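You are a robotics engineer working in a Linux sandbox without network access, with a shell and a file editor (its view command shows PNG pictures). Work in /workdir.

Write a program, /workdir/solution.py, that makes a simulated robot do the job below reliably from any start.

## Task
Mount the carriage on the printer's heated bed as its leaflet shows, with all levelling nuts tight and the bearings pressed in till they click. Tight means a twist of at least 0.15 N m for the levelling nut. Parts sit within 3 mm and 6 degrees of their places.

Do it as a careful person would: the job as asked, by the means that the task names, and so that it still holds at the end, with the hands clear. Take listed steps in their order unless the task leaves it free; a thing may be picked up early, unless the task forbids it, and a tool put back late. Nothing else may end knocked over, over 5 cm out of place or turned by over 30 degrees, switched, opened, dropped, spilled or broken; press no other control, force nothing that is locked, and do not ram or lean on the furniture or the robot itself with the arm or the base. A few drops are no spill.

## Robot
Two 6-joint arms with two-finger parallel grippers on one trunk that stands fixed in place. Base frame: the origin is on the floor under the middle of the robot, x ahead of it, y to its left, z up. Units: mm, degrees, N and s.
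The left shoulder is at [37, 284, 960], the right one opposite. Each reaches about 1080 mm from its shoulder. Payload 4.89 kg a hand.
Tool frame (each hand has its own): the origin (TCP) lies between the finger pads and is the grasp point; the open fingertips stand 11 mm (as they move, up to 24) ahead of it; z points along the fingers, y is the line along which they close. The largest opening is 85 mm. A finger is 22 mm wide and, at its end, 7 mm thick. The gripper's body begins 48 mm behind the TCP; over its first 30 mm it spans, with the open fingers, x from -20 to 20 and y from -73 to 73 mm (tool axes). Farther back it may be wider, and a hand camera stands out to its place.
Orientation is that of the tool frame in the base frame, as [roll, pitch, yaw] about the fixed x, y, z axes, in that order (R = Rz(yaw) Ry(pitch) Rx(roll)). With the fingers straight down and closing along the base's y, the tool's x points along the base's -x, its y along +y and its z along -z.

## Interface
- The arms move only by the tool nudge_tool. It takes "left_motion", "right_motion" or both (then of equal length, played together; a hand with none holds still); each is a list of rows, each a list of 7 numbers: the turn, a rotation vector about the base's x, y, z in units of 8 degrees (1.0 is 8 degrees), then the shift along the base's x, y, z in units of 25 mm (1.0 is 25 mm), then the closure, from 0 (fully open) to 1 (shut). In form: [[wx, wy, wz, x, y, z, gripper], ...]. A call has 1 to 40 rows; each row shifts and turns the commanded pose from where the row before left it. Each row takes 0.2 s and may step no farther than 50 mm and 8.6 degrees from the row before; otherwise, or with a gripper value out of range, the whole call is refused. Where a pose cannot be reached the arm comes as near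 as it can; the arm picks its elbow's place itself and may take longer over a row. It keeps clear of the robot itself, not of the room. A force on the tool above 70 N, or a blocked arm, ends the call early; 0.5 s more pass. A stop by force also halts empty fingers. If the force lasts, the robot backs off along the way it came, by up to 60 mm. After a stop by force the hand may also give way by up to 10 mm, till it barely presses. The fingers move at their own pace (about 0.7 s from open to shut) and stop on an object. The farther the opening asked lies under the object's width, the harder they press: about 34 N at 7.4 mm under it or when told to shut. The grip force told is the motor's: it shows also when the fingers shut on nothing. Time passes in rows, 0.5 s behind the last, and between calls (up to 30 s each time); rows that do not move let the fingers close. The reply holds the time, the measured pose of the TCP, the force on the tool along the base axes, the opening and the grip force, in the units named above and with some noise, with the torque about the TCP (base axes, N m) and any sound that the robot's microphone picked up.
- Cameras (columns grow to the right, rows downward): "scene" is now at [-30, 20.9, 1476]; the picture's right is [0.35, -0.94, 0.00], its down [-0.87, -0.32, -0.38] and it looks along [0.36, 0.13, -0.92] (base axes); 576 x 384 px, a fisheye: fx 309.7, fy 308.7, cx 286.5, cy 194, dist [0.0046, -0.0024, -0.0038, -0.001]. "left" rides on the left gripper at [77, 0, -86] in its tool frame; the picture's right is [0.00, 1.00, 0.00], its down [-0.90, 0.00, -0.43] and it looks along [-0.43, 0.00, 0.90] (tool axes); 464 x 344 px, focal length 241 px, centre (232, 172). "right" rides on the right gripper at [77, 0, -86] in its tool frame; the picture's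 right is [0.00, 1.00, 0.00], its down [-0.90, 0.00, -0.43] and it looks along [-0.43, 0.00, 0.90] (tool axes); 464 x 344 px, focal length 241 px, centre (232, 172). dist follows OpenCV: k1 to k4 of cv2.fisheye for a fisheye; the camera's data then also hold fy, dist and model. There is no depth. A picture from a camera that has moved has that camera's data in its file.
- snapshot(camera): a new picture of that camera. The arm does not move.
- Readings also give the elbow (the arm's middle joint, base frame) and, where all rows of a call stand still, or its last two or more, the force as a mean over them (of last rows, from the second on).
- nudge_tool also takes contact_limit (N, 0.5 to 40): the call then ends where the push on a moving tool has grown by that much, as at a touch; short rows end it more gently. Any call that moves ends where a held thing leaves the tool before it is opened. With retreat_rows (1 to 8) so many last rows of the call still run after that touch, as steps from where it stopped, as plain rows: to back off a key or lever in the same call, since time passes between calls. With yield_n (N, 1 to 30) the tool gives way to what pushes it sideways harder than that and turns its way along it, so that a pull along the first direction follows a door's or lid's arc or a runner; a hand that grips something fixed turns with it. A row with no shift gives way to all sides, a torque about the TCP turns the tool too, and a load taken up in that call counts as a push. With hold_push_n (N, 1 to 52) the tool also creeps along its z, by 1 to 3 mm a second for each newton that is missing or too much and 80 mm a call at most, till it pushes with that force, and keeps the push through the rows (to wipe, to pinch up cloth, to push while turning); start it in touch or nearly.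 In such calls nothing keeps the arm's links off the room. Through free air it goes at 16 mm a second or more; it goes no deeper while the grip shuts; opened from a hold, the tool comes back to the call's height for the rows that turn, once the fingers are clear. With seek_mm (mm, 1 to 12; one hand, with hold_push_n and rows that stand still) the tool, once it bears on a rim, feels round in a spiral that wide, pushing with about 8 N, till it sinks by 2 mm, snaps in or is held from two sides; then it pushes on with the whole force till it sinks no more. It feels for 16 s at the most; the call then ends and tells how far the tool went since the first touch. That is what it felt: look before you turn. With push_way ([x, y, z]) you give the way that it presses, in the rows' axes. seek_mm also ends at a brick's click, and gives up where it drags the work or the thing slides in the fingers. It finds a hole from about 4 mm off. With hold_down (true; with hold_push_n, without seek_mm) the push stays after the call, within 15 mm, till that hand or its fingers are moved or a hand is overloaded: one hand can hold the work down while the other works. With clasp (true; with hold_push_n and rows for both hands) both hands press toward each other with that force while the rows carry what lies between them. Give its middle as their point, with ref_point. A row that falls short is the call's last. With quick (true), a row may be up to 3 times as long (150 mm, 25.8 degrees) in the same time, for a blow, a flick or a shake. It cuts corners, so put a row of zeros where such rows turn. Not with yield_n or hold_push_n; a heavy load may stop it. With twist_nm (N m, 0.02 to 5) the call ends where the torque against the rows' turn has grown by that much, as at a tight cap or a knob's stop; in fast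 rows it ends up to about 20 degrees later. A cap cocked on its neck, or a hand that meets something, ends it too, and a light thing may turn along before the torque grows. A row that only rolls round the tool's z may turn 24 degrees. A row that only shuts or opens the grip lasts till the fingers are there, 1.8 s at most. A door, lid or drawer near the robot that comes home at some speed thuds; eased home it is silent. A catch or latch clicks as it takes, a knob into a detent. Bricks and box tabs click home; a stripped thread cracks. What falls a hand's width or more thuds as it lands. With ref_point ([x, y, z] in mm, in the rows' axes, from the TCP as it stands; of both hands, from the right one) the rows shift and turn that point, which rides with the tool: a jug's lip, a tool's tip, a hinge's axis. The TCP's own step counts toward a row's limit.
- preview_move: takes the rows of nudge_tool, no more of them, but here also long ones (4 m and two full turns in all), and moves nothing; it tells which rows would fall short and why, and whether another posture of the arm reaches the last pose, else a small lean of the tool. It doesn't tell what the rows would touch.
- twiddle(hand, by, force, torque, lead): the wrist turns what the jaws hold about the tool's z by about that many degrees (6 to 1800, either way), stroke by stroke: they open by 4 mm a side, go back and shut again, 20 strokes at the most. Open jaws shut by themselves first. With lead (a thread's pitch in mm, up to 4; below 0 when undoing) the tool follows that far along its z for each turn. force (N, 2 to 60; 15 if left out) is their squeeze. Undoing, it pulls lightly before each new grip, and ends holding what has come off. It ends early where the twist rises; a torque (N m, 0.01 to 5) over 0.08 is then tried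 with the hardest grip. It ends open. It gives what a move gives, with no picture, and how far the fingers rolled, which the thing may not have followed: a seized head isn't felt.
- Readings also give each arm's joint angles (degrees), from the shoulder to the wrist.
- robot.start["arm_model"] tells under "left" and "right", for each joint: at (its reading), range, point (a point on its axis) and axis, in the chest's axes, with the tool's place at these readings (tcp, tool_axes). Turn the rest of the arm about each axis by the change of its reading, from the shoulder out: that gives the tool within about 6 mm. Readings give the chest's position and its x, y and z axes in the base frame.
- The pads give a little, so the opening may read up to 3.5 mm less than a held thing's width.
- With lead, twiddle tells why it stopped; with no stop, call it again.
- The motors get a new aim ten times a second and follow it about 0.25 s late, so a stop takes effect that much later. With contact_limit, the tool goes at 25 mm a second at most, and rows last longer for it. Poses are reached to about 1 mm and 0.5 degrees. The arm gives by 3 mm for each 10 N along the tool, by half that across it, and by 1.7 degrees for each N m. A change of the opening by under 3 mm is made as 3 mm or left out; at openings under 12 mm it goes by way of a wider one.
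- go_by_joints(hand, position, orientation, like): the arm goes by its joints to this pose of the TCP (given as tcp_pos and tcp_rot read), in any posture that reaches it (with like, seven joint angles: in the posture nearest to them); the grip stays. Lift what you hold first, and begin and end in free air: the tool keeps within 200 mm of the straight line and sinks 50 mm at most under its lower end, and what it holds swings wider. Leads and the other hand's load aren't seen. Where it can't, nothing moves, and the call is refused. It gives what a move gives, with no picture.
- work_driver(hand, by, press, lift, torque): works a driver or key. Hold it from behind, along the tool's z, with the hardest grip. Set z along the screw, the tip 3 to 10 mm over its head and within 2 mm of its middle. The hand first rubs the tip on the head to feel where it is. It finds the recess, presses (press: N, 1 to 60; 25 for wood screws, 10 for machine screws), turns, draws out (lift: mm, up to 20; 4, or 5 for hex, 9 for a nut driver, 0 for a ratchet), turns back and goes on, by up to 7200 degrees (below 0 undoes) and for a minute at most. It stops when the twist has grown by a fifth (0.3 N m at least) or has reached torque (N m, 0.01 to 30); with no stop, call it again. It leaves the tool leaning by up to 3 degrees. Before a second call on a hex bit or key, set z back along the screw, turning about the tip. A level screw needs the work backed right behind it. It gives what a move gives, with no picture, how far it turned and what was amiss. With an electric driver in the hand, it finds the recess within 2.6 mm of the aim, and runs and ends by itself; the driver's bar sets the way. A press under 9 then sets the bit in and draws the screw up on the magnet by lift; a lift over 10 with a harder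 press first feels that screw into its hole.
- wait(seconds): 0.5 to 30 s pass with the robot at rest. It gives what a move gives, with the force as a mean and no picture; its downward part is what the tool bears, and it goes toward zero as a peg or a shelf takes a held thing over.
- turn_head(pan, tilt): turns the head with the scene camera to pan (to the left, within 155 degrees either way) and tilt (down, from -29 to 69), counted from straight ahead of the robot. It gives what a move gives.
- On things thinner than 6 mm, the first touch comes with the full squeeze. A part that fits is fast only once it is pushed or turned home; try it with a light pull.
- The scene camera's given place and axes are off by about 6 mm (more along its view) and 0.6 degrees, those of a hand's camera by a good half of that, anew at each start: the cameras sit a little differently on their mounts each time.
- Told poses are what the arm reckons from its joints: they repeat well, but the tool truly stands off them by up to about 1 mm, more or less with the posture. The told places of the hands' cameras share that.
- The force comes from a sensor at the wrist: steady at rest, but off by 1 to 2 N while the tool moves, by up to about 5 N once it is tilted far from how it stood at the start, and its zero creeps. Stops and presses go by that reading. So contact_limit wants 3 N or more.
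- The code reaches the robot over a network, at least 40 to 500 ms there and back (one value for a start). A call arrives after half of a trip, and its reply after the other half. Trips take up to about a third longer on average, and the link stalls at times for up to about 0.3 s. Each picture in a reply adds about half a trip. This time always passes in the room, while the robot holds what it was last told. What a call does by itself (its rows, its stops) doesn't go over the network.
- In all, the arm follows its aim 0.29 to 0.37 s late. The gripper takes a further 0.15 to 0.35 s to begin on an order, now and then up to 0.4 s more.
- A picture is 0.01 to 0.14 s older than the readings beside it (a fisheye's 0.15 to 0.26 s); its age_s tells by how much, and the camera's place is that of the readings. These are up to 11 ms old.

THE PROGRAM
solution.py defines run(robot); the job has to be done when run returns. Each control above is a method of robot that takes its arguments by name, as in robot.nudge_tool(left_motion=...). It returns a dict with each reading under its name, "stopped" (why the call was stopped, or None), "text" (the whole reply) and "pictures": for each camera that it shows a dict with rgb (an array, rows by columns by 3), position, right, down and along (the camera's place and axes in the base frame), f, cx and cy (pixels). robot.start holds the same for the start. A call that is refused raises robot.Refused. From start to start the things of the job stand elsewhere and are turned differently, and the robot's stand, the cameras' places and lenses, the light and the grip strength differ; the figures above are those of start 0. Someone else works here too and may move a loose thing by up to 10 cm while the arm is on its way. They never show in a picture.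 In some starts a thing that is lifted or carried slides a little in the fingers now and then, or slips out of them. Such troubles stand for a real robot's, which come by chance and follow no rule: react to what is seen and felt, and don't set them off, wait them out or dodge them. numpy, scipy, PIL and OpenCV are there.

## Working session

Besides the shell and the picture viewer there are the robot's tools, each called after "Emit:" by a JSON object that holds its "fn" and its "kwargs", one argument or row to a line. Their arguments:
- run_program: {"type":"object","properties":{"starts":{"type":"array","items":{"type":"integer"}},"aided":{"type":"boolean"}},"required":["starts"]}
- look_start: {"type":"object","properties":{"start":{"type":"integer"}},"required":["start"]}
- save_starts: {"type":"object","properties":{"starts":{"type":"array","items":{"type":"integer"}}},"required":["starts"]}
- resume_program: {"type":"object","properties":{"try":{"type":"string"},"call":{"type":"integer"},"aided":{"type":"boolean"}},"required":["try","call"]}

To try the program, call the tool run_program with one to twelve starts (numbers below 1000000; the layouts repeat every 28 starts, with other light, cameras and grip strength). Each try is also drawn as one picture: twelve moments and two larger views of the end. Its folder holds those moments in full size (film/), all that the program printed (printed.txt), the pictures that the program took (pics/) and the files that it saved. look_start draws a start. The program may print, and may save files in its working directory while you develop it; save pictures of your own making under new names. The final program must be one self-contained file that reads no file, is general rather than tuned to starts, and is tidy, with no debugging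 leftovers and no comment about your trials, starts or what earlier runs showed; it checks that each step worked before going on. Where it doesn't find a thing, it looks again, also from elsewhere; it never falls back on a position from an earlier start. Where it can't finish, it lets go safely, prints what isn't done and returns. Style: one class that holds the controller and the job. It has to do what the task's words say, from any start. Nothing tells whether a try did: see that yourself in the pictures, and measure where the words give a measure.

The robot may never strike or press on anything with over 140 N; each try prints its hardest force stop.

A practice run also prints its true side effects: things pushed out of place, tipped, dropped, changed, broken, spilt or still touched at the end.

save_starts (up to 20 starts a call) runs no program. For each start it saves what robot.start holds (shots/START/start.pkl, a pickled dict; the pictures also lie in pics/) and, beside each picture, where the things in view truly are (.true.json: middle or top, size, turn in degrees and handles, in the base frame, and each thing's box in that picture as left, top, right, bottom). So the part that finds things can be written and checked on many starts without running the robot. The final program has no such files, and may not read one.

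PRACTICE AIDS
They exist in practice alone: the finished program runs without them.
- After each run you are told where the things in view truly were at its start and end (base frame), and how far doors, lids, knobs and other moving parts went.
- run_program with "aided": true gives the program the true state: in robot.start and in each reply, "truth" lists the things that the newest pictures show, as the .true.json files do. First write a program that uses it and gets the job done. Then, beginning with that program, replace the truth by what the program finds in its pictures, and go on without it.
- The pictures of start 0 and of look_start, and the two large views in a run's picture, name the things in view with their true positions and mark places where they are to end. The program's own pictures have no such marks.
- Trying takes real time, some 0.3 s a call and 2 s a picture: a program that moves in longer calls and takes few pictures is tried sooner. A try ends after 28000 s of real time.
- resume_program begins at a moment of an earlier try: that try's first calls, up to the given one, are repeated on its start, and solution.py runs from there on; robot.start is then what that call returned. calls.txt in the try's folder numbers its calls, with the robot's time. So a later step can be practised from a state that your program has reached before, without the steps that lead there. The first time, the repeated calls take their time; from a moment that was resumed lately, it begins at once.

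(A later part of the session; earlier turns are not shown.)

```bash
cd /workdir && cat src/d_parts.py
```

```text
    # ------------------------------------------------------------------ the map of the bench

    @staticmethod
    def disc(radius):
        size = 2 * int(round(radius / CELL)) + 1
        return cv2.getStructuringElement(cv2.MORPH_ELLIPSE, (size, size))

    @staticmethod
    def cell(points):
        index = np.round((np.asarray(points)[..., :2] - GRID[0, 0]) / CELL).astype(int)
        return tuple(np.moveaxis(np.clip(index, 0, np.array(GRID.shape[:2]) - 1), -1, 0))

    @staticmethod
    def footprint(thing, half, margin=0.0):
        return (abs((GRID - thing[:2, 3]) @ thing[:2, :2]) < np.add(half[:2], margin)).all(2)

    @staticmethod
    def depth_in(region):
        return cv2.distanceTransform(region.astype(np.uint8), cv2.DIST_L2, 5) * CELL

    def bench_colours(self, views):
        """Each camera's colour of the bench, taken from all round the bed."""
        ring = carry(self.bed, polygon_edge(CORNERS * (BED_HALF + 22))[:, :1] - BED_THICKNESS * UP)
        colours = {hand: [] for hand in HANDS}
        for view in views:
            pixels = self.project(view, ring)
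            colours[view.hand].append(self.sample(view.rgb, pixels)[self.sample(view.clear, pixels) > 0])
        return {hand: np.median(np.concatenate(seen), 0) for hand, seen in colours.items()}

    def bare(self, view):
        """The pixels that show bare bench: smooth, and of its colour."""
        ratio = np.log((cv2.GaussianBlur(view.rgb, (0, 0), 1.0) + 4) / (self.bench_colour[view.hand] + 4))
        light = ratio.mean(2)
        slope = np.hypot(*np.gradient(cv2.GaussianBlur(light, (0, 0), 1.0)))
        return (ratio.max(2) - ratio.min(2) < 0.14) & (light > -0.6) & (light < 0.45) & (slope < 0.035)

    @staticmethod
    def tape(view):
        red, green, blue = cv2.split(view.rgb)
        return (green > 1.6 * blue + 5) & (red > green) & (red < 1.45 * green)

    def round_the_bed(self, region):
        """What of a region is of one piece with the bed's place."""
        ground = (self.footprint(self.bed, BED_HALF, 14) | region).astype(np.uint8)
        _, labels = cv2.connectedComponents(cv2.erode(ground, self.disc(6)))
        return cv2.dilate((labels == labels[self.cell(self.bed[:3, 3])]).astype(np.uint8), self.disc(6)) > 0

    def map_clutter(self, level):
        """Maps how high the things may stand that are not the job's: narrow ones count as flat."""
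        low = np.zeros_like(self.bench)
        for part in self.parts:
            if part.kind == "carriage":
                low |= self.footprint(part.pose, PLATE_HALF, 20) & ~self.bench
            elif not part.doubt:
                self.bench |= gap(GRID, part.pose[:3, 3]) < KINDS[part.kind].width / 2 + 12
        before_bench = ~np.maximum.accumulate(level) & level.any(0)
        unknown = ~(self.bench | level | before_bench | low)
        depth = self.depth_in(unknown)
        tall = unknown & (self.depth_in(depth < 55) < 85)
        self.clutter = np.maximum(np.minimum(20 + 2 * depth, 270) * tall, 8 * unknown + 14 * low)

    def obstacles(self, but=None):
        """The heights over the bench of all that stands on it."""
        things = self.footprint(self.bed, BED_HALF) * (BED_THICKNESS if self.empty["carriage"] else 42.0)
        discs = [(screw, 8, 40) for screw in carry(self.bed, SCREWS)]
        for part in self.parts:
            if part is not but and part.kind == "carriage":
                things = np.maximum(things, self.footprint(part.pose, PLATE_HALF) * 30)
            elif part is not but:
                discs.append((part.pose[:3, 3], KINDS[part.kind].width / 2 + 1, 18))
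        for middle, radius, height in discs:
            things = np.maximum(things, (gap(GRID, middle) < radius) * height)
        return np.maximum(things, self.clutter).astype(np.float32)

    def clash(self, tools, opening, heights):
        """What it costs that the hand comes near or into things at these poses."""
        points = hand_outline(opening) @ np.swapaxes(tools[..., :3, :3], -1, -2) + tools[..., None, :3, 3]
        cost = 0.0
        for margin, weight in ((2, 1.0), (8, 0.2), (16, 0.05)):
            tops = cv2.dilate(heights.astype(np.float32), self.disc(margin))[self.cell(points)] + self.table
            cost = cost + weight * np.clip(tops - points[..., 2], 0, 25).sum(-1)
        return cost

    # ------------------------------------------------------------------ finding the small parts

    def fit_part(self, views, kind, guess, rise=0.0, reaches=(3, 2, 1.5)):
        spread = (10, 10, rise, 20 * (kind == "bearing"), 0, 0)
        return self.fit_pose(views, self.part_edge(kind), guess, spread, channel=KINDS[kind].channel, reaches=reaches)

    def search_part(self, view, kind, guess, reach):
        """Slides a part's outline over the picture by up to `reach` pixels; gives its best pose and score."""
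        shifts = np.stack(np.mgrid[-reach:reach + 1, -reach:reach + 1], -1).reshape(-1, 1, 2)
        found = []
        for turn in range(-90, 90, 6) if kind == "bearing" else [0]:
            part = guess @ pose(yaw=turn)
            pixels, normal = self.trace(view, self.part_edge(kind)(part, view))
            inner, outer = (self.sample(getattr(view, KINDS[kind].channel), pixels + shifts + sign * normal)
                            for sign in (1, -1))
            score = np.tanh((inner - outer) / 15).mean(1)
            part[:3, 3] = self.cast(view, self.project(view, part[:3, 3]) + shifts[score.argmax(), 0], part[2, 3])
            found.append((part, score.max()))
        return max(found, key=lambda entry: entry[1])

    def coloured_parts(self, views, kind):
        """Patches of a part's colour, size and outline, as poses with doubts; the nearest sightings first."""
        found = []
        for view in views:
            red, green, blue = cv2.split(view.rgb)
            orange = (red > 1.55 * green + 5) & (red > 1.8 * blue)
            mask = orange if kind == "spacer" else (blue > 1.55 * red + 5) & (blue > 1.2 * green)
            mask = cv2.morphologyEx((mask & (view.clear > 0)).astype(np.uint8), cv2.MORPH_CLOSE, np.ones((3, 3)))
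            _, _, stats, centres = cv2.connectedComponentsWithStats(mask)
            for area, centre in zip(stats[1:, cv2.CC_STAT_AREA], centres[1:]):
                guess = pose(self.cast(view, centre, self.table + KINDS[kind].lying))
                outline = self.project(view, self.part_edge(kind)(guess, view)[:, 0]).astype(np.float32)
                distance = np.linalg.norm(guess[:3, 3] - self.camera(view)[:3, 3])
                if distance < 700 and 0.45 < area / max(cv2.contourArea(outline), 1.0) < 1.6:
                    part, _, hits = self.fit_part([view], kind, guess, reaches=(4, 3, 2))
                    if hits > 0.7 * len(outline):
                        found.append((distance, part))
        return [(part, 0.0) for _, part in sorted(found, key=lambda entry: entry[0])]

    def steel_parts(self, views, bare):
        """Bars that are brighter than their four sides and than all round them, as poses with doubts."""
        def shine(view):
            return np.clip(np.log((view.rgb + 4) / (self.bench_colour[view.hand] + 4)).min(2), -0.7, 0.5)

        def mean(image, stencil):
            return cv2.filter2D(image, -1, stencil.astype(np.float32) / stencil.sum())

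        height = self.table + KINDS["bearing"].lying
        light, seen = self.from_above(views, shine, height)
        local = np.stack(np.mgrid[-32:33:CELL, -32:33:CELL], -1)
        yaws = np.arange(0, 180, 12)
        bars = []
        for yaw in yaws:
            x, y = (local @ pose(yaw=yaw)[:2, :2]).transpose(2, 0, 1)
            sides = [(abs(x - 10.5 * sign) < 2.2) & (abs(y) < 10) for sign in (1, -1)]
            sides += [(abs(y - 15 * sign) < 2.2) & (abs(x) < 6) for sign in (1, -1)]
            bars.append(mean(light, (abs(x) < 6.2) & (abs(y) < 11.2)) - np.max([mean(light, side) for side in sides], 0))
        bar = np.max(bars, 0) * cv2.erode(seen.astype(np.uint8), self.disc(16))
        radius = np.linalg.norm(local, axis=2)
        around = cv2.dilate(mean(light, radius < 4), ((radius > 19) & (radius < 25)).astype(np.uint8))
        alone = mean(light, radius < 6) - around
        rank = np.minimum(bar, 0.25) + 2 * np.minimum(alone, 0.1) + 0.3 * mean(bare, (radius > 20) & (radius < 31))
        peaks = np.argwhere((bar > 0.05) & (bar == cv2.dilate(bar, self.disc(16))) & (alone > 0) & (rank > 0.35))
        found = [(pose([*GRID[i, j], height], yaws[np.argmax([layer[i, j] for layer in bars])]),
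                  max(0.0, 1000 * (0.54 - rank[i, j]))) for i, j in peaks]
        return sorted(found, key=lambda entry: entry[1])

    def find_things(self, views):
        """Lists the parts that are still to be fitted, and maps the bench."""
        self.parts = []
        if self.empty["carriage"]:
            carriage = self.search_carriage(views, self.table + KINDS["carriage"].lying)
            if carriage is not None:
                self.parts.append(SimpleNamespace(kind="carriage", pose=carriage, doubt=0.0))
        self.bench_colour = self.bench_colours(views)
        bare, _ = self.from_above(views, self.bare, self.table)
        self.bench = self.round_the_bed(bare > 0.6)
        allowed = (self.depth_in(~self.bench) < 70) & ~self.footprint(self.bed, BED_HALF)
        for part in self.parts:
            allowed &= ~self.footprint(part.pose, PLATE_HALF)
        for kind in ("spacer", "nut", "bearing"):
            for place, doubt in self.steel_parts(views, bare) if kind == "bearing" else self.coloured_parts(views, kind):
                if allowed[self.cell(place[:3, 3])] and all(gap(place[:3, 3], p.pose[:3, 3]) > 15 for p in self.parts):
                    self.parts.append(SimpleNamespace(kind=kind, pose=place, doubt=doubt))
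        tape = self.depth_in(self.from_above(views, self.tape, self.table)[0] < 0.5) < 9
        self.map_clutter(self.round_the_bed((bare > 0.6) | tape))
```

```bash
cd /workdir && cat src/e_job.py
```

```text
    # ------------------------------------------------------------------ looking round

    def survey(self):
        """Finds the bed and the parts from high up, and from closer by if some are missing."""
        views = []
        self.opening = {hand: FULL_OPENING for hand in HANDS}
        self.move_together({hand: self.raised(hand, self.tool(hand), 310) for hand in HANDS})
        for x, y in ((820, 200), (620, 230), (400, 230)):
            self.move_together({hand: self.within_reach(hand, pose((x, y * SIDE[hand], self.table + 350)) @ DOWN)
                                for hand in HANDS})
            views += [self.look(hand) for hand in HANDS]
        self.find_bed(views)
        if not self.calibrated:
            self.touch_bed()
            views += self.calibrate("left") + self.calibrate("right")
            self.calibrated = True
        self.find_things(views)
        if any(sum(part.kind == kind and not part.doubt for part in self.parts) < len(places)
               for kind, places in self.empty.items()):
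            self.find_things(views + self.close_views())

    def close_views(self):
        """Views from low down, all over the bare bench."""
        views = []
        stations = GRID[20::80, 30::80][(self.depth_in(~self.bench) < 30)[20::80, 30::80]]
        for hand in HANDS:
            for station in stations[stations[:, 1] * SIDE[hand] > 0]:
                self.travel(hand, self.upright(hand, [*station, self.table + 190]))
                views.append(self.look(hand))
        return views

    def find_bed(self, views):
        found = None
        if not self.empty["carriage"]:
            found = self.search_carriage(views, self.table + BED_THICKNESS + PLATE_ON_BED)
        if found is None:
            found = self.search_bed(views)
        if found is None:
            raise RuntimeError("the heated bed is not in sight")
        position, yaw, _ = split(found)
        if self.bed is not None:
            yaw += 180 * (abs(wrap(yaw - split(self.bed)[1])) > 90)
        self.bed = pose([*position[:2], self.table + BED_THICKNESS if self.calibrated else position[2]], yaw)

    def touch_bed(self):
        """Measures the bench's height by a touch on the bed."""
        hand = min(HANDS, key=lambda hand: self.posture(hand, self.bed @ DOWN)[0])
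        level = self.bed[2, 3] + fingertip(0)
        self.opening[hand] = 0.0
        self.travel(hand, self.upright(hand, self.bed[:3, 3] + UP * TRAVEL_HEIGHT))
        self.feel(hand, level + 15, pace=5)
        if not self.feel(hand, level - 15, pace=1.5):
            raise RuntimeError("the fingers did not meet the bed")
        self.bed[2, 3] = self.height(hand) - fingertip(0)
        self.table = self.bed[2, 3] - BED_THICKNESS
        self.rise(hand)

    def calibrate(self, hand):
        views = []
        self.opening[hand] = FULL_OPENING
        for spin in (-80, 0, 80):
            self.travel(hand, self.upright(hand, self.bed[:3, 3] + 155 * UP, spin))
            views.append(self.look(hand))
        if self.fit_camera(hand, views) < 0.65:
            self.mount[hand] = self.told_mount[hand]
            raise RuntimeError(f"the {hand} camera's views of the bed do not agree")
        return views

    def place(self, kind, index, bed=None):
        """The pose in which a part ends."""
        return (self.bed if bed is None else bed) @ pose(KINDS[kind].places[index], 90 * (kind == "bearing"))

    def fitted(self, *kinds):
        return [(kind, self.place(kind, index)) for kind in kinds
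                for index in range(len(KINDS[kind].places)) if index not in self.empty[kind]]

    def in_hand(self):
        return [(self.held.kind, self.tool(self.held.hand) @ self.held.grip)] if self.held else []

    def locate_bed(self, view):
        view = self.without(view, self.fitted(*KINDS) + self.in_hand())
        bed, share, hits = self.fit_pose([view], self.bed_edge, self.bed, (20, 20, 0, 5, 0, 0), reaches=(14, 8, 4, 2, 2))
        if share < 0.65 or hits < 25:
            raise RuntimeError("the bed is not where it was")
        self.bed = bed

    def locate_carriage(self, views, guess, spread):
        carriage, share, hits = self.fit_pose(views, self.plate_edge, guess, spread, reaches=(14, 8, 4, 2, 2))
        if share < 0.55 or hits < 40:
            raise RuntimeError("the carriage is not where it was")
        return carriage

    def inspect(self, hand, part, tool):
        """Measures a part's pose from both sides of the way to it."""
        views = []
        heights = self.obstacles()
        for side in (90, -90):
            stations = np.array([self.raised(hand, tool @ pose((0, side * share, -75))) for share in (1, 0.7, 0.4, 0)])
            costs = self.clash(stations, self.opening[hand], heights) + (0, 3, 10, 20)
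            self.travel(hand, stations[np.argmin(costs + TOO_COSTLY * (abs(self.posture(hand, stations)[1]) > SPIN + 3))])
            views.append(self.look(hand))
        if part.kind == "carriage":
            part.pose = self.locate_carriage(views, part.pose, (20, 20, 5, 5, 3, 3))
            return
        sightings = [(view, *self.search_part(view, part.kind, part.pose, 28)) for view in views]
        sightings = sorted((entry for entry in sightings if entry[2] > 0.55), key=lambda entry: -entry[2])
        if not sightings:
            raise RuntimeError(f"there is no {part.kind} where one was seen")
        guess = sightings[0][1].copy()
        weights, target = np.diag([0, 0, 0.01]), 0.01 * guess[2, 3] * UP
        for view, seen, _ in sightings:
            ray = seen[:3, 3] - self.camera(view)[:3, 3]
            square = np.eye(3) - np.outer(ray, ray) / (ray @ ray)
            weights, target = weights + square, target + square @ seen[:3, 3]
        guess[:3, 3] = np.linalg.solve(weights, target)
        views = [view for view, _, _ in sightings]
        part.pose = self.fit_part(views, part.kind, guess, rise=2.0)[0]
        lying = self.table + KINDS[part.kind].lying
        if part.pose[2, 3] < lying + 2:
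            part.pose = self.fit_part(views, part.kind, shifted(part.pose, UP * (lying - part.pose[2, 3])))[0]
        part.doubt = 0.0

    # ------------------------------------------------------------------ taking and setting down

    def best_grip(self, hand, part, final):
        """The cheapest way for a hand to take a part, for fitting it or only to move it: cost and number."""
        options = GRIPS[part.kind]
        tools = part.pose @ options.tool
        costs = options.cost + self.strain(hand, tools @ pose((0, 0, -20))) + TOO_COSTLY * (final & ~options.final)
        if costs.min() < TOO_COSTLY:
            heights = self.obstacles(but=part)
            for width in set(options.width):
                costs[options.width == width] += self.clash(tools[options.width == width], width + 14, heights)
        return costs.min(), costs.argmin()

    @staticmethod
    def may_take(part, final, cost):
        """A small part in a tight place is first moved into the open, by whichever grip fits there."""
        return cost < (40 if final and part.kind != "carriage" else TOO_COSTLY)

    def take(self, hand, part, final):
        """Takes a part; tells whether it could still be taken that way after a close look."""
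        options = GRIPS[part.kind]
        self.misses.append(part.pose[:3, 3])
        number = self.best_grip(hand, part, final)[1]
        for _ in range(2):
            guess = part.pose
            self.opening[hand] = options.width[number] + 14
            self.inspect(hand, part, guess @ options.tool[number])
            cost, number = self.best_grip(hand, part, final)
            if not self.may_take(part, final, cost):
                self.misses.pop()
                return False
            if gap(guess[:3, 3], part.pose[:3, 3]) < 15 and abs(guess[:3, 0] @ part.pose[:3, 0]) > 0.9:
                break
        tool, width = part.pose @ options.tool[number], options.width[number]
        self.opening[hand] = width + 14
        self.travel(hand, tool @ pose((0, 0, -60)))
        self.settle(hand, self.within_reach(hand, tool @ pose((0, 0, -28))), 0.6)
        self.feel(hand, tool[2, 3], way=-tool[:3, 2], pace=3.5, force=5)
        if self.height(hand) > tool[2, 3] + 2.5:
            raise RuntimeError(f"the fingers met something beside the {part.kind}")
        self.set_fingers(width - 8, hand)
        if not width - 4 < self.width(hand) < width + 2:
            raise RuntimeError(f"the fingers did not close on the {part.kind}")
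        # The pads bring the part to their middle and square it up.
        grip = np.linalg.inv(options.tool[number])
        grip[[0, 2], 3] = (np.linalg.inv(self.tool(hand)) @ part.pose)[[0, 2], 3]
        self.held = SimpleNamespace(hand=hand, kind=part.kind, grip=grip, width=width, taken=self.tool(hand))
        self.parts = [other for other in self.parts if other is not part]
        self.misses.pop()
        return True

    def release(self, hand, room=14.0):
        """Opens the fingers a little and leaves what they held."""
        self.held = None
        self.set_fingers(min(max(self.width(hand) + room, self.opening[hand]), FULL_OPENING), hand)
        self.rise(hand)

    def set_down(self, tool):
        held = self.held
        self.travel(held.hand, tool)
        self.move(held.hand, self.within_reach(held.hand, shifted(tool, 35 * UP)), pace=20)
        self.feel(held.hand, tool[2, 3] + 8, pace=4)
        self.feel(held.hand, tool[2, 3] - 3, pace=1.2)
        self.parts.append(SimpleNamespace(kind=held.kind, pose=self.in_hand()[0][1], doubt=0.0))
        self.release(held.hand)

    def move_aside(self, hand, part, takers, keep_free=False):
        """Moves a part to a free place on the bench where one of the takers can take it from above."""
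        room = self.depth_in(self.bench & (self.obstacles(but=part) == 0) & ~np.asarray(keep_free))[::3, ::3]
        spots = GRID[::3, ::3][room > 15]
        tools = shifted(np.tile(DOWN, (len(spots), 1, 1)), np.c_[spots, np.full(len(spots), self.table + 60)])
        stretch = np.maximum(self.posture(hand, tools)[0], np.min([self.posture(other, tools)[0] for other in takers], 0))
        costs = gap(spots, part.pose[:3, 3]) / 40 - np.minimum(room[room > 15], 45) + 2 * np.maximum(stretch - STRETCH + 20, 0)
        if not len(spots) or stretch[costs.argmin()] > STRETCH - 5:
            raise RuntimeError(f"there is no room to set the {part.kind} down")
        spot = [*spots[costs.argmin()], self.table + KINDS[part.kind].lying]
        if self.take(hand, part, final=False):
            tools = np.array([pose(spot, yaw) for yaw in range(0, 360, 10)]) @ np.linalg.inv(self.held.grip)
            turn = abs(self.posture(hand, tools)[1] - self.posture(hand, self.tool(hand))[1])
            costs = self.strain(hand, tools) + self.clash(tools, self.held.width + 14, self.obstacles()) + turn / 20
            self.set_down(tools[costs.argmin()])

    # ------------------------------------------------------------------ bringing the bed within reach

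    def stretches(self, kind, index, hands, shifts=np.zeros(3)):
        """How far these hands must stretch to work at a part's place, with the bed shifted so."""
        above = self.place(kind, index)[:3, 3] * (1, 1, 0) + (self.table + TRAVEL_HEIGHT) * UP + shifts
        tools = shifted(np.tile(DOWN, above.shape[:-1] + (1, 1)), above)
        return np.array([self.posture(hand, tools)[0] for hand in hands])

    def hardest_stretch(self, shifts=np.zeros(3)):
        """The greatest stretch that the rest of the job takes."""
        hands = dict.fromkeys(KINDS, HANDS)
        for part in self.parts:
            if part.kind == "carriage":
                hands["carriage"] = [min(HANDS, key=lambda hand: self.best_grip(hand, part, True)[0])]
        places = [(kind, index) for kind in KINDS for index in self.empty[kind]]
        places += [("nut", index) for index in self.unchecked_nuts]
        return np.max([self.stretches(kind, index, hands[kind], shifts).min(0) for kind, index in places], 0)

    def bring_bed_near(self):
        """Clears the way for the bed, or if it is clear, draws the bed nearer by its two near screws."""
        shifts = np.array([(x, y, 0) for x in range(-160, 1, 4) for y in range(-100, 101, 4)], float)
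        shifts = shifts[self.hardest_stretch(shifts) < STRETCH - 12]
        if not len(shifts):
            raise RuntimeError("the bed is out of reach")
        rim = carry(self.bed, polygon_edge(CORNERS * (BED_HALF + 8))[:, 0]) + shifts[:, None]
        costs = np.linalg.norm(shifts, axis=1) + 4 * (~self.bench[self.cell(rim)]).sum(1)
        small = [part for part in self.parts if part.kind != "carriage" and not part.doubt]
        in_way = []
        for part in small:
            local = (part.pose[:3, 3] - self.bed[:3, 3] - np.linspace(shifts / 4, shifts, 4)) @ self.bed[:3, :3]
            in_way.append((abs(local) < BED_HALF + KINDS[part.kind].width / 2 + 10)[..., :2].all(2).any(0))
        best = np.argmin(costs + 12 * np.sum(in_way, 0))
        blocking = [part for part, hit in zip(small, in_way) if hit[best]]
        if blocking:
            part = blocking[0]
            hand = min(HANDS, key=lambda hand: self.best_grip(hand, part, False)[0])
            self.move_aside(hand, part, [hand], self.footprint(shifted(self.bed, shifts[best]), BED_HALF, 5))
        else:
            self.pull_bed(shifts[best])

    def pull_bed(self, shift):
        near = np.argsort(carry(self.bed, SCREWS)[:, 0])[:2]
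        near = near[np.argsort(-carry(self.bed, SCREWS)[near, 1])]

        def pinches():
            screws = carry(self.bed, SCREWS[near]) + UP * (25 + fingertip(4))
            x, y, _ = screws[1] - screws[0]
            return {hand: pose(screw, np.degrees(np.arctan2(y, x)) + 180 * (hand == "right")) @ DOWN
                    for hand, screw in zip(HANDS, screws)}

        self.opening = {hand: 48.0 for hand in HANDS}
        self.travel("left", pinches()["left"])
        self.locate_bed(self.look("left"))
        self.move_together({hand: self.raised(hand, tool) for hand, tool in pinches().items()})
        for hand, tool in pinches().items():
            if self.feel(hand, tool[2, 3], pace=5, force=6):
                raise RuntimeError("the fingers met something beside the bed's screw")
        self.set_fingers(0.0, *HANDS)
        if min(map(self.width, HANDS)) < 1.5:
            raise RuntimeError("the fingers did not close on the bed's screws")
        self.move_together({hand: shifted(self.tool(hand), shift) for hand in HANDS}, pace=5)
        self.bed = shifted(self.bed, shift)
        self.set_fingers(48.0, *HANDS)
        self.move_together({hand: self.raised(hand, self.tool(hand)) for hand in HANDS}, pace=20)
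        self.locate_bed(self.look("left"))

    # ------------------------------------------------------------------ fitting the parts

    def best_turn(self, hand, kind, index, grip):
        """The turn of a part at its place that suits the arm, with the camera outside the bed's corner."""
        turns = np.arange(0, 360, 180 if kind in ("carriage", "bearing") else 10)
        tools = self.place(kind, index) @ np.array([pose(yaw=turn) for turn in turns]) @ np.linalg.inv(grip)
        outward = tools[:, :3, 0] @ self.bed[:3, :3] @ KINDS[kind].places[index] / 100
        spin = self.posture(hand, tools)[1]
        costs = (TOO_COSTLY * (abs(spin) > SPIN - 6) + abs(spin - self.posture(hand, self.tool(hand))[1]) / 60
                 + self.clash(tools, 48, self.clutter) - 12 * outward)
        return pose(yaw=turns[costs.argmin()])

    def check_hold(self, view):
        """Measures anew how the part sits in the fingers."""
        held = self.held
        expected = view.tool @ held.grip
        if abs(self.width(held.hand) - held.width + 1) > 3:
            raise RuntimeError(f"the {held.kind} no longer sits rightly in the fingers")
        if held.kind == "carriage":
            held.grip = np.linalg.inv(view.tool) @ self.locate_carriage([view], expected, (5, 1, 3, 1, 1, 4))
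        elif held.kind != "bearing":
            seen, share, _ = self.fit_pose([view], self.held_edge(held.kind), expected, (5, 5, 0, 0, 0, 0),
                                           channel=KINDS[held.kind].channel, reaches=(10, 6, 3, 2), masked=False)
            if share < 0.2 or abs((seen - expected)[:3, 3] @ view.tool[:3, 0]) > 2.2:
                raise RuntimeError(f"the {held.kind} slid in the fingers")

    def aim(self, hand, kind, index, turn):
        """Looks at a part's place from above; gives the tool's pose that brings the held part there."""
        goal = self.place(kind, index) @ turn @ np.linalg.inv(self.held.grip)
        self.travel(hand, goal @ pose((55 * (kind == "carriage"), 0, 0)))
        view = self.look(hand)
        self.check_hold(view)
        if kind == "bearing":
            view = self.without(view, self.fitted("nut", "bearing") + self.in_hand())
            carriage = self.locate_carriage([view], self.place("carriage", 0), (20, 20, 0, 5, 0, 0))
            self.bed = shifted(carriage, -PLATE_ON_BED * UP)
        else:
            self.locate_bed(view)
        return self.place(kind, index) @ turn @ np.linalg.inv(self.held.grip)

    def put_on(self, hand, kind, index):
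        """Brings the held part onto its place; where it does not go, it is lifted and aimed anew."""
        shape = KINDS[kind]
        turn = self.best_turn(hand, kind, index, self.held.grip)
        if kind == "carriage":
            self.travel(hand, shifted(self.tool(hand), (self.bed[:3, 3] - self.tool(hand)[:3, 3]) * (1, 1, 0)))
        for offset in ((0, 0), (0, 0.8), (0, -0.8), (1.2, 0), (-1.2, 0)) if kind == "bearing" else ((0, 0), (0, 0)):
            goal = self.aim(hand, kind, index, turn) @ pose((*offset, 0))
            if kind == "carriage":
                self.settle(hand, shifted(goal, UP * (shape.entry + 6)), 0.6, arm=100)
            else:
                self.settle(hand, shifted(goal, UP * (shape.entry + 4)), 0.38)
            self.feel(hand, goal[2, 3] - 2)
            if (self.press_in if kind == "bearing" else self.seat)(hand, goal, goal[2, 3] + shape.slack):
                return
        raise RuntimeError(f"the {kind} does not go onto its place")

    def seat(self, hand, goal, height):
        """Feels round for the screw if the held part has stopped above that height; tells whether it is on."""
        if self.height(hand) > height:
            self.play({hand: [self.row(hand)] * 5}, hold_push_n=8, seek_mm=4)
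        if self.height(hand) > height:
            self.feel(hand, goal[2, 3] - 2)
        if self.height(hand) > height:
            return False
        self.bed = shifted(self.bed, (self.tool(hand) - goal)[:3, 3] * (1, 1, 0))
        return True

    def press_in(self, hand, goal, height):
        """Presses the held bearing home if it has sunk into its clip's mouth; tells whether it clicked."""
        for force in (28, 38):
            if self.height(hand) < height and not self.clicked():
                self.play({hand: [self.row(hand)] * 6}, hold_push_n=force)
        return self.clicked()

    def clicked(self):
        return "snap" in self.reading["text"] or "click" in self.reading["text"]

    def confirm(self, hand, kind, index):
        """Looks whether a part that the fingers have left sits at its place."""
        above = self.place(kind, index)[:3, 3] + TRAVEL_HEIGHT * UP
        if gap(self.tool(hand)[:3, 3], above) > 30:
            self.travel(hand, self.upright(hand, above))
        view = self.look(hand)
        self.locate_bed(view)
        place = self.place(kind, index)
        if kind == "carriage":
            seen, share, _ = self.fit_pose([view], self.plate_edge, place, (20, 20, 3, 5, 2, 2))
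            good = share > 0.55 and max(map(np.linalg.norm, split(np.linalg.inv(place) @ seen))) < 3
        else:
            seen, score = self.search_part(view, kind, place, 8)
            good = score > 0.5 and gap(seen[:3, 3], place[:3, 3]) < 3
        self.unconfirmed = None
        if not good:
            self.empty[kind].append(index)
            raise RuntimeError(f"the {kind} does not sit at its place")

    def regrip_nut(self, hand, height, spin):
        """Lets go of the nut, rolls back to that spin and grips it again; gives the twist of the free hand."""
        self.opening[hand] = KINDS["nut"].width + 10
        roll = spin - self.posture(hand, self.tool(hand))[1]
        count = int(abs(roll) / 24) + 1
        self.play({hand: [self.row(hand)] + [self.row(hand, turn=UP * roll / count)] * count})
        zero = self.twist(hand)
        rows = [self.row(hand, shift=UP * (height - self.height(hand)))]
        self.opening[hand] = KINDS["nut"].width - 8
        self.play({hand: rows + [self.row(hand)] * 2})
        if abs(self.width(hand) - KINDS["nut"].width + 1) > 3:
            raise RuntimeError("the fingers lost the nut")
        return zero

    def nip_up(self, hand, zero):
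        """Turns the nut in small steps while bearing down on it; gives the greatest twist that it took."""
        self.play({hand: [self.row(hand, shift=-1.5 * UP)] * 2})
        twists = []
        while max(twists, default=0) < TIGHT_AIM and sum(twist > 0.12 for twist in twists) < 7 and len(twists) < 18:
            self.play({hand: [self.row(hand, turn=-3 * UP)]})
            twists.append(self.twist(hand) - zero)
            if len(twists) > 4 and max(twists[-2:]) < 0.06:
                break
        return max(twists)

    def tighten(self, hand, index, run_down):
        """Runs the gripped nut down its screw stroke by stroke, if it isn't down yet, and tightens it."""
        height = self.place("nut", index)[2, 3] + KINDS["nut"].tips + fingertip(KINDS["nut"].width) + 0.5
        turned = 0.0 if run_down else 1800.0
        while turned < 4500:
            if run_down:
                spin = self.posture(hand, self.tool(hand))[1]
                count = int((spin + SPIN) / (24 if turned < 1600 else 12)) + 1
                rows = [self.row(hand, shift=-1.2 * UP)] + [self.row(hand, turn=-UP * (spin + SPIN) / count)] * count
                run_down = not self.play({hand: rows}, twist_nm=0.08)
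                turned += spin - self.posture(hand, self.tool(hand))[1]
            spin = SPIN if run_down else max(self.posture(hand, self.tool(hand))[1], 70 - SPIN)
            zero = self.regrip_nut(hand, height, spin)
            if not run_down:
                if self.nip_up(hand, zero) >= TIGHT:
                    self.release(hand, 10)
                    return
                run_down = True
                turned += 100
        raise RuntimeError("the nut does not come tight")

    def check_nut(self, index):
        """Goes back to a nut that is on its screw and makes sure that it is tight."""
        hand = HANDS[self.stretches("nut", index, HANDS).argmin()]
        grip = np.linalg.inv(GRIPS["nut"].tool[GRIPS["nut"].final][0])
        turn = self.best_turn(hand, "nut", index, grip) @ np.linalg.inv(grip)
        self.opening[hand] = KINDS["nut"].width + 14
        self.travel(hand, self.place("nut", index) @ turn)
        self.locate_bed(self.look(hand))
        tool = self.place("nut", index) @ turn
        self.settle(hand, shifted(tool, 20 * UP), 0.7)
        if self.feel(hand, tool[2, 3] + 0.5, pace=4, force=6):
            raise RuntimeError("the fingers met something beside the nut")
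        self.tighten(hand, index, run_down=False)
        self.unchecked_nuts.remove(index)

    def fit_next(self, kind):
        """Fits one part of this kind, or brings one to where a hand that reaches its place can take it."""
        takers = {index: [hand for hand, stretch in zip(HANDS, self.stretches(kind, index, HANDS)) if stretch < STRETCH]
                  for index in self.empty[kind]}
        index = min(takers, key=lambda index: len(takers[index]))
        choices = []
        for part, hand in product([part for part in self.parts if part.kind == kind], HANDS):
            doubt = part.doubt + 80 * sum(gap(part.pose[:3, 3], miss) < 15 for miss in self.misses)
            for final in [True] * (hand in takers[index]) + [False] * (kind != "carriage"):
                cost = self.best_grip(hand, part, final)[0]
                if self.may_take(part, final, cost):
                    choices.append((cost + 25 * (not final) + doubt, hand, part, final))
        if not choices:
            raise RuntimeError(f"no {kind} is in sight and within reach")
        _, hand, part, final = min(choices, key=lambda choice: choice[0])
        if not final:
            self.move_aside(hand, part, takers[index])
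        elif self.take(hand, part, final=True):
            self.put_on(hand, kind, index)
            self.empty[kind].remove(index)
            if kind == "nut":
                self.held = None
                self.unchecked_nuts.append(index)
                self.tighten(hand, index, run_down=True)
            else:
                self.release(hand, 8 if kind == "bearing" else 14)
            if kind in ("spacer", "carriage"):
                self.unconfirmed = (hand, kind, index)

    # ------------------------------------------------------------------ the job

    def undone(self):
        words = [f"{len(places)} x {kind} not fitted" for kind, places in self.empty.items() if places]
        return words + [f"{len(self.unchecked_nuts)} x nut not known to be tight"] * bool(self.unchecked_nuts)

    def step(self):
        """Does the next thing that the leaflet asks for."""
        if self.unconfirmed:
            self.confirm(*self.unconfirmed)
        elif self.hardest_stretch() >= STRETCH - 3:
            self.bring_bed_near()
        elif self.unchecked_nuts and not self.empty["nut"]:
            self.check_nut(self.unchecked_nuts[0])
        else:
            self.fit_next(next(kind for kind in KINDS if self.empty[kind]))

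    def let_go(self):
        """Puts back what is held, frees the fingers and lifts both hands."""
        if self.held and self.width(self.held.hand) > self.opening[self.held.hand] + 2:
            try:
                self.set_down(self.held.taken)
            except RuntimeError as trouble:
                print(f"While setting the part down: {trouble}")
        for hand in HANDS:
            if self.height(hand) < self.table + TRAVEL_HEIGHT - 10:
                self.release(hand, 8)
        self.held = None

    def work(self):
        troubles, sure = 0, False
        for _ in range(120):
            if not self.undone() or troubles > 20:
                break
            try:
                if not sure:
                    self.let_go()
                    self.survey()
                    sure = True
                self.step()
            except (RuntimeError, self.robot.Refused) as trouble:
                print(f"Looking again: {trouble}")
                troubles, sure = troubles + 1, False
        try:
            self.let_go()
            for hand in HANDS:
                self.park(hand)
        except (RuntimeError, self.robot.Refused) as trouble:
            print(f"The hands could not be taken away: {trouble}")
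        print("Not done: " + ", ".join(self.undone()) if self.undone() else "The carriage is mounted.")


def run(robot):
    Job(robot).work()
```

```bash
cd /workdir && cat dev.py && cat build.py && cat rv.py && cat mock.py && cat st.py && cat mkexp.py
```

```text
import sys, time, pickle, traceback
np.set_printoptions(precision=1, suppress=True, linewidth=200)
NAMES = {'linear bearing': 'bearing', 'levelling nut': 'nut', 'silicone spacer': 'spacer', 'bed carriage': 'carriage', 'heated bed': 'bed'}
def P(m):
    p, y, l = split(m); return '%s y%.1f l%s' % (p, y, l)
class Dev(Job):
    def __init__(s, robot):
        super().__init__(robot); s.f = open('dev.txt', 'w'); s.T = []; s.V = []; s.t0 = time.time(); s.n = 0; s.seq = []
    def note(s, *a):
        print('%.0f' % s.reading['time'], *a, file=s.f, flush=True)
    def who(s, k=2):
        f = sys._getframe(k); out = []
        while f and len(out) < 3 and f.f_code.co_name != 'work':
            if f.f_code.co_name[0] != '<' and (not out or out[-1] != f.f_code.co_name): out.append(f.f_code.co_name)
            f = f.f_back
        return '<'.join(out)
    def true(s, kind, p):
        c = [t for t in s.T if NAMES.get(t['name']) == kind]
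        if not c: return ''
        t = min(c, key=lambda t: gap(t['centre'], p[:3, 3]))
        return 'TRUE d%s z%s y%s t%s' % (p[:2, 3] - t['centre'][:2], t['foot_top_z'], t['yaw'], t['tilt'])
    def play(s, rows, **o):
        try: return super().play(rows, **o)
        finally:
            r = s.reading
            for h in rows:
                s.note('  .', s.who(), h[0], len(rows[h]), o or '', r[h + '_tcp_pos'], r[h + '_tcp_rot'], 'w', r[h + '_grip_width'], 'F', r[h + '_force'], 'T', r[h + '_wrist_torque'],
                       (r['stopped'] or '')[:110], [x for x in r['text'].split('\n') if 'heard' in x] or '')
    def look(s, hand):
        s.reading = s.robot.wait(seconds=0.5)
        r = s.robot.snapshot(camera=hand); s.T = r.get('truth', []); pic = r['pictures'][hand]
        s.V.append(dict(tag=s.who(), hand=hand, tool=s.tool(hand), w=s.width(hand), f=pic['f'], cx=pic['cx'], cy=pic['cy'], truth=s.T, time=s.reading['time'],
                        mount=dict(s.mount), rim=dict(s.rim), told=s.told_mount, table=s.table, bed=s.bed, held=s.held and dict(vars(s.held)), empty={k: list(v) for k, v in s.empty.items()},
                        parts=[dict(vars(p)) for p in s.parts]))
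        s.note('LOOK', len(s.V) - 1, s.who())
        return s.make_view(hand, pic, s.tool(hand), s.width(hand))
    def fit_pose(s, views, edge, guess, spread, **o):
        r = super().fit_pose(views, edge, guess, spread, **o); w = s.who()
        if 'search_' not in w and 'coloured' not in w: s.note('  fit', w, 'from', guess[:3, 3], 'to', P(r[0]), 'share %.2f hits %.0f' % r[1:])
        return r
    def search_part(s, view, kind, guess, reach):
        r = super().search_part(view, kind, guess, reach); s.note('  search', kind, P(r[0]), '%.2f' % r[1]); return r
    def inspect(s, hand, part, tool):
        super().inspect(hand, part, tool); s.note('INSPECTED', part.kind, P(part.pose), s.true(part.kind, part.pose))
    def locate_bed(s, view):
        super().locate_bed(view); s.note('BED', P(s.bed), s.true('bed', s.bed))
    def fit_camera(s, hand, views):
        r = super().fit_camera(hand, views); s.note('CAL', hand, '%.2f' % r, P(np.linalg.inv(s.told_mount[hand]) @ s.mount[hand]), 'table %.1f' % s.table, s.true('bed', s.bed)); return r
    def find_things(s, views):
        super().find_things(views); s.note('THINGS bed', P(s.bed), *['%s%s%s' % (p.kind[0], p.pose[:2, 3].round().astype(int), '?%.0f' % p.doubt if p.doubt else '') for p in s.parts])
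    def take(s, hand, part, final):
        c, n = s.best_grip(hand, part, final); t = part.pose @ GRIPS[part.kind].tool[n]
        s.seq.append('%s%s%s' % (hand[0].upper(), part.kind[0], '' if final else '~%d' % round(np.linalg.norm(split(t @ DOWN)[2]))))
        s.note('TAKE', s.seq[-1], P(part.pose), 'cost %.0f' % c); return super().take(hand, part, final)
    def settle(s, hand, goal, tolerance, arm=20.0):
        super().settle(hand, goal, tolerance, arm); s.note('SETTLED', goal[:3, 3], 'err', s.tool(hand)[:2, 3] - goal[:2, 3])
    def pull_bed(s, shift):
        s.seq.append('PULL%d,%d' % tuple(shift[:2])); s.note(s.seq[-1]); super().pull_bed(shift)
    def nip_up(s, hand, zero):
        r = super().nip_up(hand, zero); s.note('NIP %.2f zero %.2f' % (r, zero)); s.seq.append('%.2f' % r); return r
    def step(s):
        try: super().step()
        except RuntimeError as e:
            s.note('TROUBLE', e); s.seq.append('!'); s.n += 1
            print('t%.0f' % s.reading['time'], end=' ')
            if s.n > MOST: raise KeyError(str(e))
            raise
def run(robot):
    j = Dev(robot)
    try: j.work()
    except Exception: print(traceback.format_exc(limit=-3)[-600:])
    finally:
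        pickle.dump(j.V, open('views.pkl', 'wb')); print(*j.seq, 'sim %.0f real %.0f' % (j.reading['time'], time.time() - j.t0))
MOST = 9
import sys
s=open('src/a_head.py').read()+'class Job:\n'+''.join(open(f'src/{n}.py').read().rstrip('\n')+'\n\n' for n in('b_motion','c_vision','d_parts','e_job'))
s=s.rstrip('\n')+'\n'
if __name__=='__main__':
    if len(sys.argv)>1: s+='\n\n'+open(sys.argv[1]).read()
    open('solution.py','w').write(s); print(len(s.split('\n')),'lines')
"""helpers: reload the views of a dev run"""
import sys, glob, pickle, os, json
from build import s as src
exec(src)
from PIL import Image
np.set_printoptions(precision=2,suppress=True,linewidth=170)
NAMES = {'linear bearing': 'bearing', 'levelling nut': 'nut', 'silicone spacer': 'spacer', 'bed carriage': 'carriage', 'heated bed': 'bed'}
class Run:
    def __init__(s, name):
        s.dir=glob.glob(f'runs/*{name}')[-1] if not os.path.isdir(name) else name
        s.V=pickle.load(open(s.dir+'/views.pkl','rb'))
        s.files=[f for f in sorted(glob.glob(s.dir+'/pics/*.png')) if not os.path.basename(f).startswith('000_') and 'scene' not in f]
    def job(s,n):
        v=s.V[n]; j=Job.__new__(Job); j.told_mount=v['told']; j.mount=dict(v['mount']); j.rim=dict(v.get('rim',dict.fromkeys(HANDS,BED_RIM))); j.table=v['table']; j.bed=v['bed']; j.empty=v['empty']
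        j.held=v['held'] and SimpleNamespace(**v['held']); j.parts=[SimpleNamespace(**p) for p in v['parts']]
        j.tool=lambda hand: v['tool']; j.width=lambda hand: v['w']
        return j
    def view(s,n,j=None):
        v=s.V[n]; j=j or s.job(n)
        pic=dict(rgb=np.array(Image.open(s.files[n]).convert('RGB')),f=v['f'],cx=v['cx'],cy=v['cy'])
        w=j.make_view(v['hand'],pic,v['tool'],v['w']); w.raw=pic['rgb']; return w
    def recal(s):
        if 'rim' in s.V[0]: return
        j=s.job(12)
        for h in HANDS:
            ns=[n for n in s.tagged('calib') if s.V[n]['hand']==h]
            j.bed=s.V[ns[-1]+1]['bed'].copy(); j.fit_camera(h,[s.view(n,j) for n in ns])
        for V in s.V: V['mount']=dict(j.mount); V['rim']=dict(j.rim)
    def tagged(s,t): return [n for n,v in enumerate(s.V) if v['tag'].startswith(t)]
def draw(j,v,edges=(),sc=2,crop=None,mask=False,cols=((255,255,0),(0,255,0),(255,0,255),(0,255,255))):
    im=v.raw.astype(np.float32)
    if mask: im[v.clear==0,2]+=50
    x0,y0,x1,y1=crop or (0,0,im.shape[1],im.shape[0])
    im=cv2.resize(np.clip(im[y0:y1,x0:x1],0,255).astype(np.uint8),None,fx=sc,fy=sc,interpolation=cv2.INTER_CUBIC)
    for k,e in enumerate(edges):
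        for u in j.project(v,e[:,0] if e.ndim==3 else e):
            cv2.circle(im,tuple(int(a) for a in np.clip((u-(x0,y0)+.5)*sc-.5,-1e4,1e4).round()),1,cols[k%len(cols)],-1)
    return im
def sheet(ims,cols,name='v.png'):
    h=max(i.shape[0] for i in ims); w=max(i.shape[1] for i in ims)
    out=np.zeros((h*((len(ims)+cols-1)//cols),w*cols,3),np.uint8)
    for k,i in enumerate(ims): out[k//cols*h:k//cols*h+i.shape[0],k%cols*w:k%cols*w+i.shape[1]]=i
    Image.fromarray(out).save(name)
from vt import *
import copy,traceback
D=logs(); M_=pickle.load(open('cal.pkl','rb'))
N={'linear bearing':'bearing','levelling nut':'nut','silicone spacer':'spacer','bed carriage':'carriage'}
class Rob:
    Refused=ValueError
    def __init__(s,T):
        s.T=T; s.p={h:pose((400,300*SIDE[h],1020))@DOWN for h in HANDS}; s.w={h:85. for h in HANDS}; s.t=0; s.worst={}; s.job=None
        s.start=s.rd(); s.start['pictures']={}
        for h in HANDS:
            c=s.p[h]@M; s.start['pictures'][h]=dict(position=c[:3,3],right=c[:3,0],down=c[:3,1],along=c[:3,2])
    def rd(s):
        r=dict(stopped=None,text='snap',time=s.t)
        for h in HANDS:
            r[h+'_tcp_pos']=list(s.p[h][:3,3]); r[h+'_tcp_rot']=list(Rotation.from_matrix(s.p[h][:3,:3]).as_euler('xyz',degrees=True))
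            r[h+'_grip_width']=s.w[h]+(7 if s.w[h]<17 or s.w[h]==26 or abs(s.w[h]-26)<.1 else 0); r[h+'_wrist_torque']=[0,0,0]
        return r
    def note(s,k,v): s.worst[k]=max(s.worst.get(k,-1e9),round(float(v),1))
    def nudge_tool(s,**k):
        for h in HANDS:
            rows=k.get(h+'_motion',[]); assert len(rows)<=40
            for r in rows:
                r=np.array(r); assert np.linalg.norm(r[3:6])<=2.0 and (np.linalg.norm(r[:3])*8<=8.6 or (not r[[0,1,3,4,5]].any() and abs(r[2])<=3)),r
                s.p[h]=s.p[h].copy(); s.p[h][:3,:3]=Rotation.from_rotvec(r[:3]*8,degrees=True).as_matrix()@s.p[h][:3,:3]; s.p[h][:3,3]+=25*r[3:6]; s.w[h]=85*(1-r[6])
                st,sp=Job.posture(h,s.p[h]); s.note('stretch',st); s.note('spin',abs(sp))
                P=carry(s.p[h],hand_outline(s.w[h]))
                if s.job.held and s.job.held.kind=='carriage' and s.job.held.hand==h: P=np.r_[P,carry(s.p[h]@s.job.held.grip,CORNERS*PLATE_HALF-4*UP)]
                s.note('table',740-P[:,2].min())
                for t in s.T:
                    if 'leaflet' in t['name']:
                        yaw=t['yaw']; L=(P-t['centre'])@pose(yaw=yaw)[:3,:3]
                        ax=0 if t['size'][0]<t['size'][1] else 1
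                        sg=np.sign(np.array(t['centre'])@pose(yaw=yaw)[:3,ax]); d=L[:,ax]*sg+t['size'][ax]/2-(P[:,2]-740)*0.5
                        lv=np.minimum.reduce([d,t['size'][1-ax]/2-abs(L[:,1-ax]),1005-P[:,2]]).max(); s.note('leaflet',lv); lv>-3 and s.job.log.append('!%.0f@%s'%(lv,sys._getframe(2).f_code.co_name))
        s.t+=0.9+0.2*max(len(k.get(h+'_motion',[])) for h in HANDS)
        return s.rd()
    def wait(s,seconds): s.t+=.9; return s.rd()
class Mock(Job):
    def look(s,h): s.robot.t+=1.5
    def survey(s):
        if s.calibrated: raise KeyError('resurvey')
        s.calibrated=True; s.mount,s.bed,_=copy.deepcopy(M_[s.s]); s.find_things(views(s,D[s.s][0],['A','B','cal']))
        if any(sum(part.kind == kind and not part.doubt for part in s.parts) < len(places) for kind, places in s.empty.items()):
            s.log.append('CLOSE'); s.find_things(views(s,D[s.s][0],['A','B','cal','fine']))
        for p in s.parts:
            t=min((t for t in s.robot.T if N.get(t['name'])==p.kind),key=lambda t:gap(t['centre'],p.pose[:3,3])); e=gap(t['centre'],p.pose[:3,3])
            ey=wrap(split(p.pose)[1]-t['yaw']-90,180)*(p.kind=='bearing')
            if e>7 or p.doubt or abs(ey)>18: s.log.append('[%s e%.0f y%.0f d%.0f]'%(p.kind[0],e,ey,p.doubt))
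    def search_part(s,*a): return None
    def inspect(s,h,part,tool):
        p=part.pose
        try: Job.inspect(s,h,part,tool)
        except (TypeError,AttributeError): pass
        part.pose=p
    def locate_bed(s,v): pass
    def locate_carriage(s,v,g,sp): return g
    def without(s,v,t): return v
    def check_hold(s,v): pass
    def confirm(s,*a): s.unconfirmed=None
    def tighten(s,h,i,run_down): s.robot.t+=70 if run_down else 6; s.release(h)
    def take(s,h,part,final):
        c,n=s.best_grip(h,part,final); t=part.pose@GRIPS[part.kind].tool[n]
        s.log.append('%s%s%s'%(h[0].upper(),part.kind[0],'' if final else '~%d'%round(np.linalg.norm(split(t@DOWN)[2])))+('(%.0f)'%c if c>15 else ''))
        return Job.take(s,h,part,final)
    def set_down(s,t):
        Job.set_down(s,t); p=s.parts.pop(); p.pose[2,3]+=3; s.log.append('room%.0f'%s.depth_in(s.bench&(s.obstacles()==0))[s.cell(p.pose[:3,3])]); s.parts.append(p)
    def pull_bed(s,sh): s.log.append('PULL%d,%d'%tuple(sh[:2])); Job.pull_bed(s,sh)
for s in ([int(a) for a in sys.argv[1:]] or D):
    r=Rob(D[s][1]); j=Mock(r); r.job=j; j.s=s; j.log=[]; t0=time.time()
    try: j.work()
    except Exception: traceback.print_exc(limit=-2)
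    print(s%28,' '.join(j.log),r.worst,'t%.0f cpu%.0f'%(r.t,time.time()-t0),flush=True)
import sys,glob,re,numpy as np
np.set_printoptions(precision=1,suppress=True,linewidth=200)
for d in sorted(sum((glob.glob(f'runs/{a}*') for a in sys.argv[1:]),[])):
    L=open(d+'/dev.txt').read().split('\n'); out=[]; kind=None
    for l in L:
        if ' CAL ' in l and 'right' in l: out.append('T'+re.search(r'table (\S+)',l)[1])
        m=re.search(r'INSPECTED (\w+) \[.*?\] y(\S+) .*TRUE d\[(.*?)\] z\S+ \S+ y(\S+)',l)
        if m:
            kind=m[1]; e=np.array(m[3].split(),float); y=np.radians(float(m[2]))
            ins='%+.1f,%+.0f'%(e@[np.cos(y),np.sin(y)],(float(m[2])-float(m[4]))%180-90) if kind=='bearing' else ''; new=True
        if 'locate_carriage<aim' in l: sh=re.search(r'share (\S+)',l)[1][1:]
        if 'feel<put_on' in l:
            z=eval(re.findall(r'\[[-\d., ]+\]',l)[0])[2]; h=l.split()[3]
            if new: out.append('| '+h+kind[0]+(' ('+ins+')' if ins else '')); new=False
            out.append('%.1f'%(z-700)+('/'+sh if kind=='bearing' else ''))
        if 'seat<' in l: out.append('S%.0f'%(eval(re.findall(r'\[[-\d., ]+\]',l)[0])[2]-700))
        if 'press_in' in l: out.append('P' if 'snap' in l else 'p')
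    print(d[-3:].strip('t'),' '.join(out))
"""python3 mkexp.py body.py run:view ... -> solution.py that resumes at those views"""
import sys,subprocess,base64
body=sys.argv[1]; specs=sys.argv[2:]
from rv import *
states={}
for sp in specs:
    name,n=sp.split(':'); R=Run(name); R.recal(); V=R.V[int(n)]
    L=lambda x: x.tolist() if isinstance(x,np.ndarray) else {k:L(v) for k,v in x.items()} if isinstance(x,dict) else [L(v) for v in x] if isinstance(x,list) else float(x) if isinstance(x,np.floating) else x
    states[V['time']]=L({k:V[k] for k in('hand','rim','mount','told','table','bed','held','empty','parts','w')})
    calls=[l.split() for l in open(R.dir+'/calls.txt')]; sn=[c for c in calls if c[-1]=='snapshot']; print(sp,R.dir,'call',sn[int(n)][0])
dev=open('dev.py').read(); dev=dev[:dev.index('def run(robot)')]
out=src+'\n\n'+dev+'\nMOST=5\nSTATES=%r\n'%states+'''
def restore(robot):
    S=STATES[min(STATES,key=lambda t:abs(t-robot.start['time']))]
    A=lambda d:{k:np.array(v) if isinstance(v,list) else v for k,v in d.items()}
    pic=robot.start['pictures'][S['hand']]; robot.start['pictures']={h:pic for h in HANDS}
    j=Dev(robot); j.mount=A(S['mount']); j.told_mount=A(S['told']); j.rim=S['rim']; j.table=S['table']; j.bed=np.array(S['bed']); j.empty=S['empty']; j.calibrated=True
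    j.held=S['held'] and SimpleNamespace(**A(S['held'])); j.parts=[SimpleNamespace(**A(p)) for p in S['parts']]
    j.opening[S['hand']]=j.held.width-8 if j.held else S['w']
    return j,S['hand']
def run(robot):
    j,hand=restore(robot)
    try: body(j,hand)
    except Exception: print(traceback.format_exc(limit=-3)[-800:])
    finally: pickle.dump(j.V, open('views.pkl', 'wb'))
'''+open(body).read()
open('solution.py','w').write(out)
```

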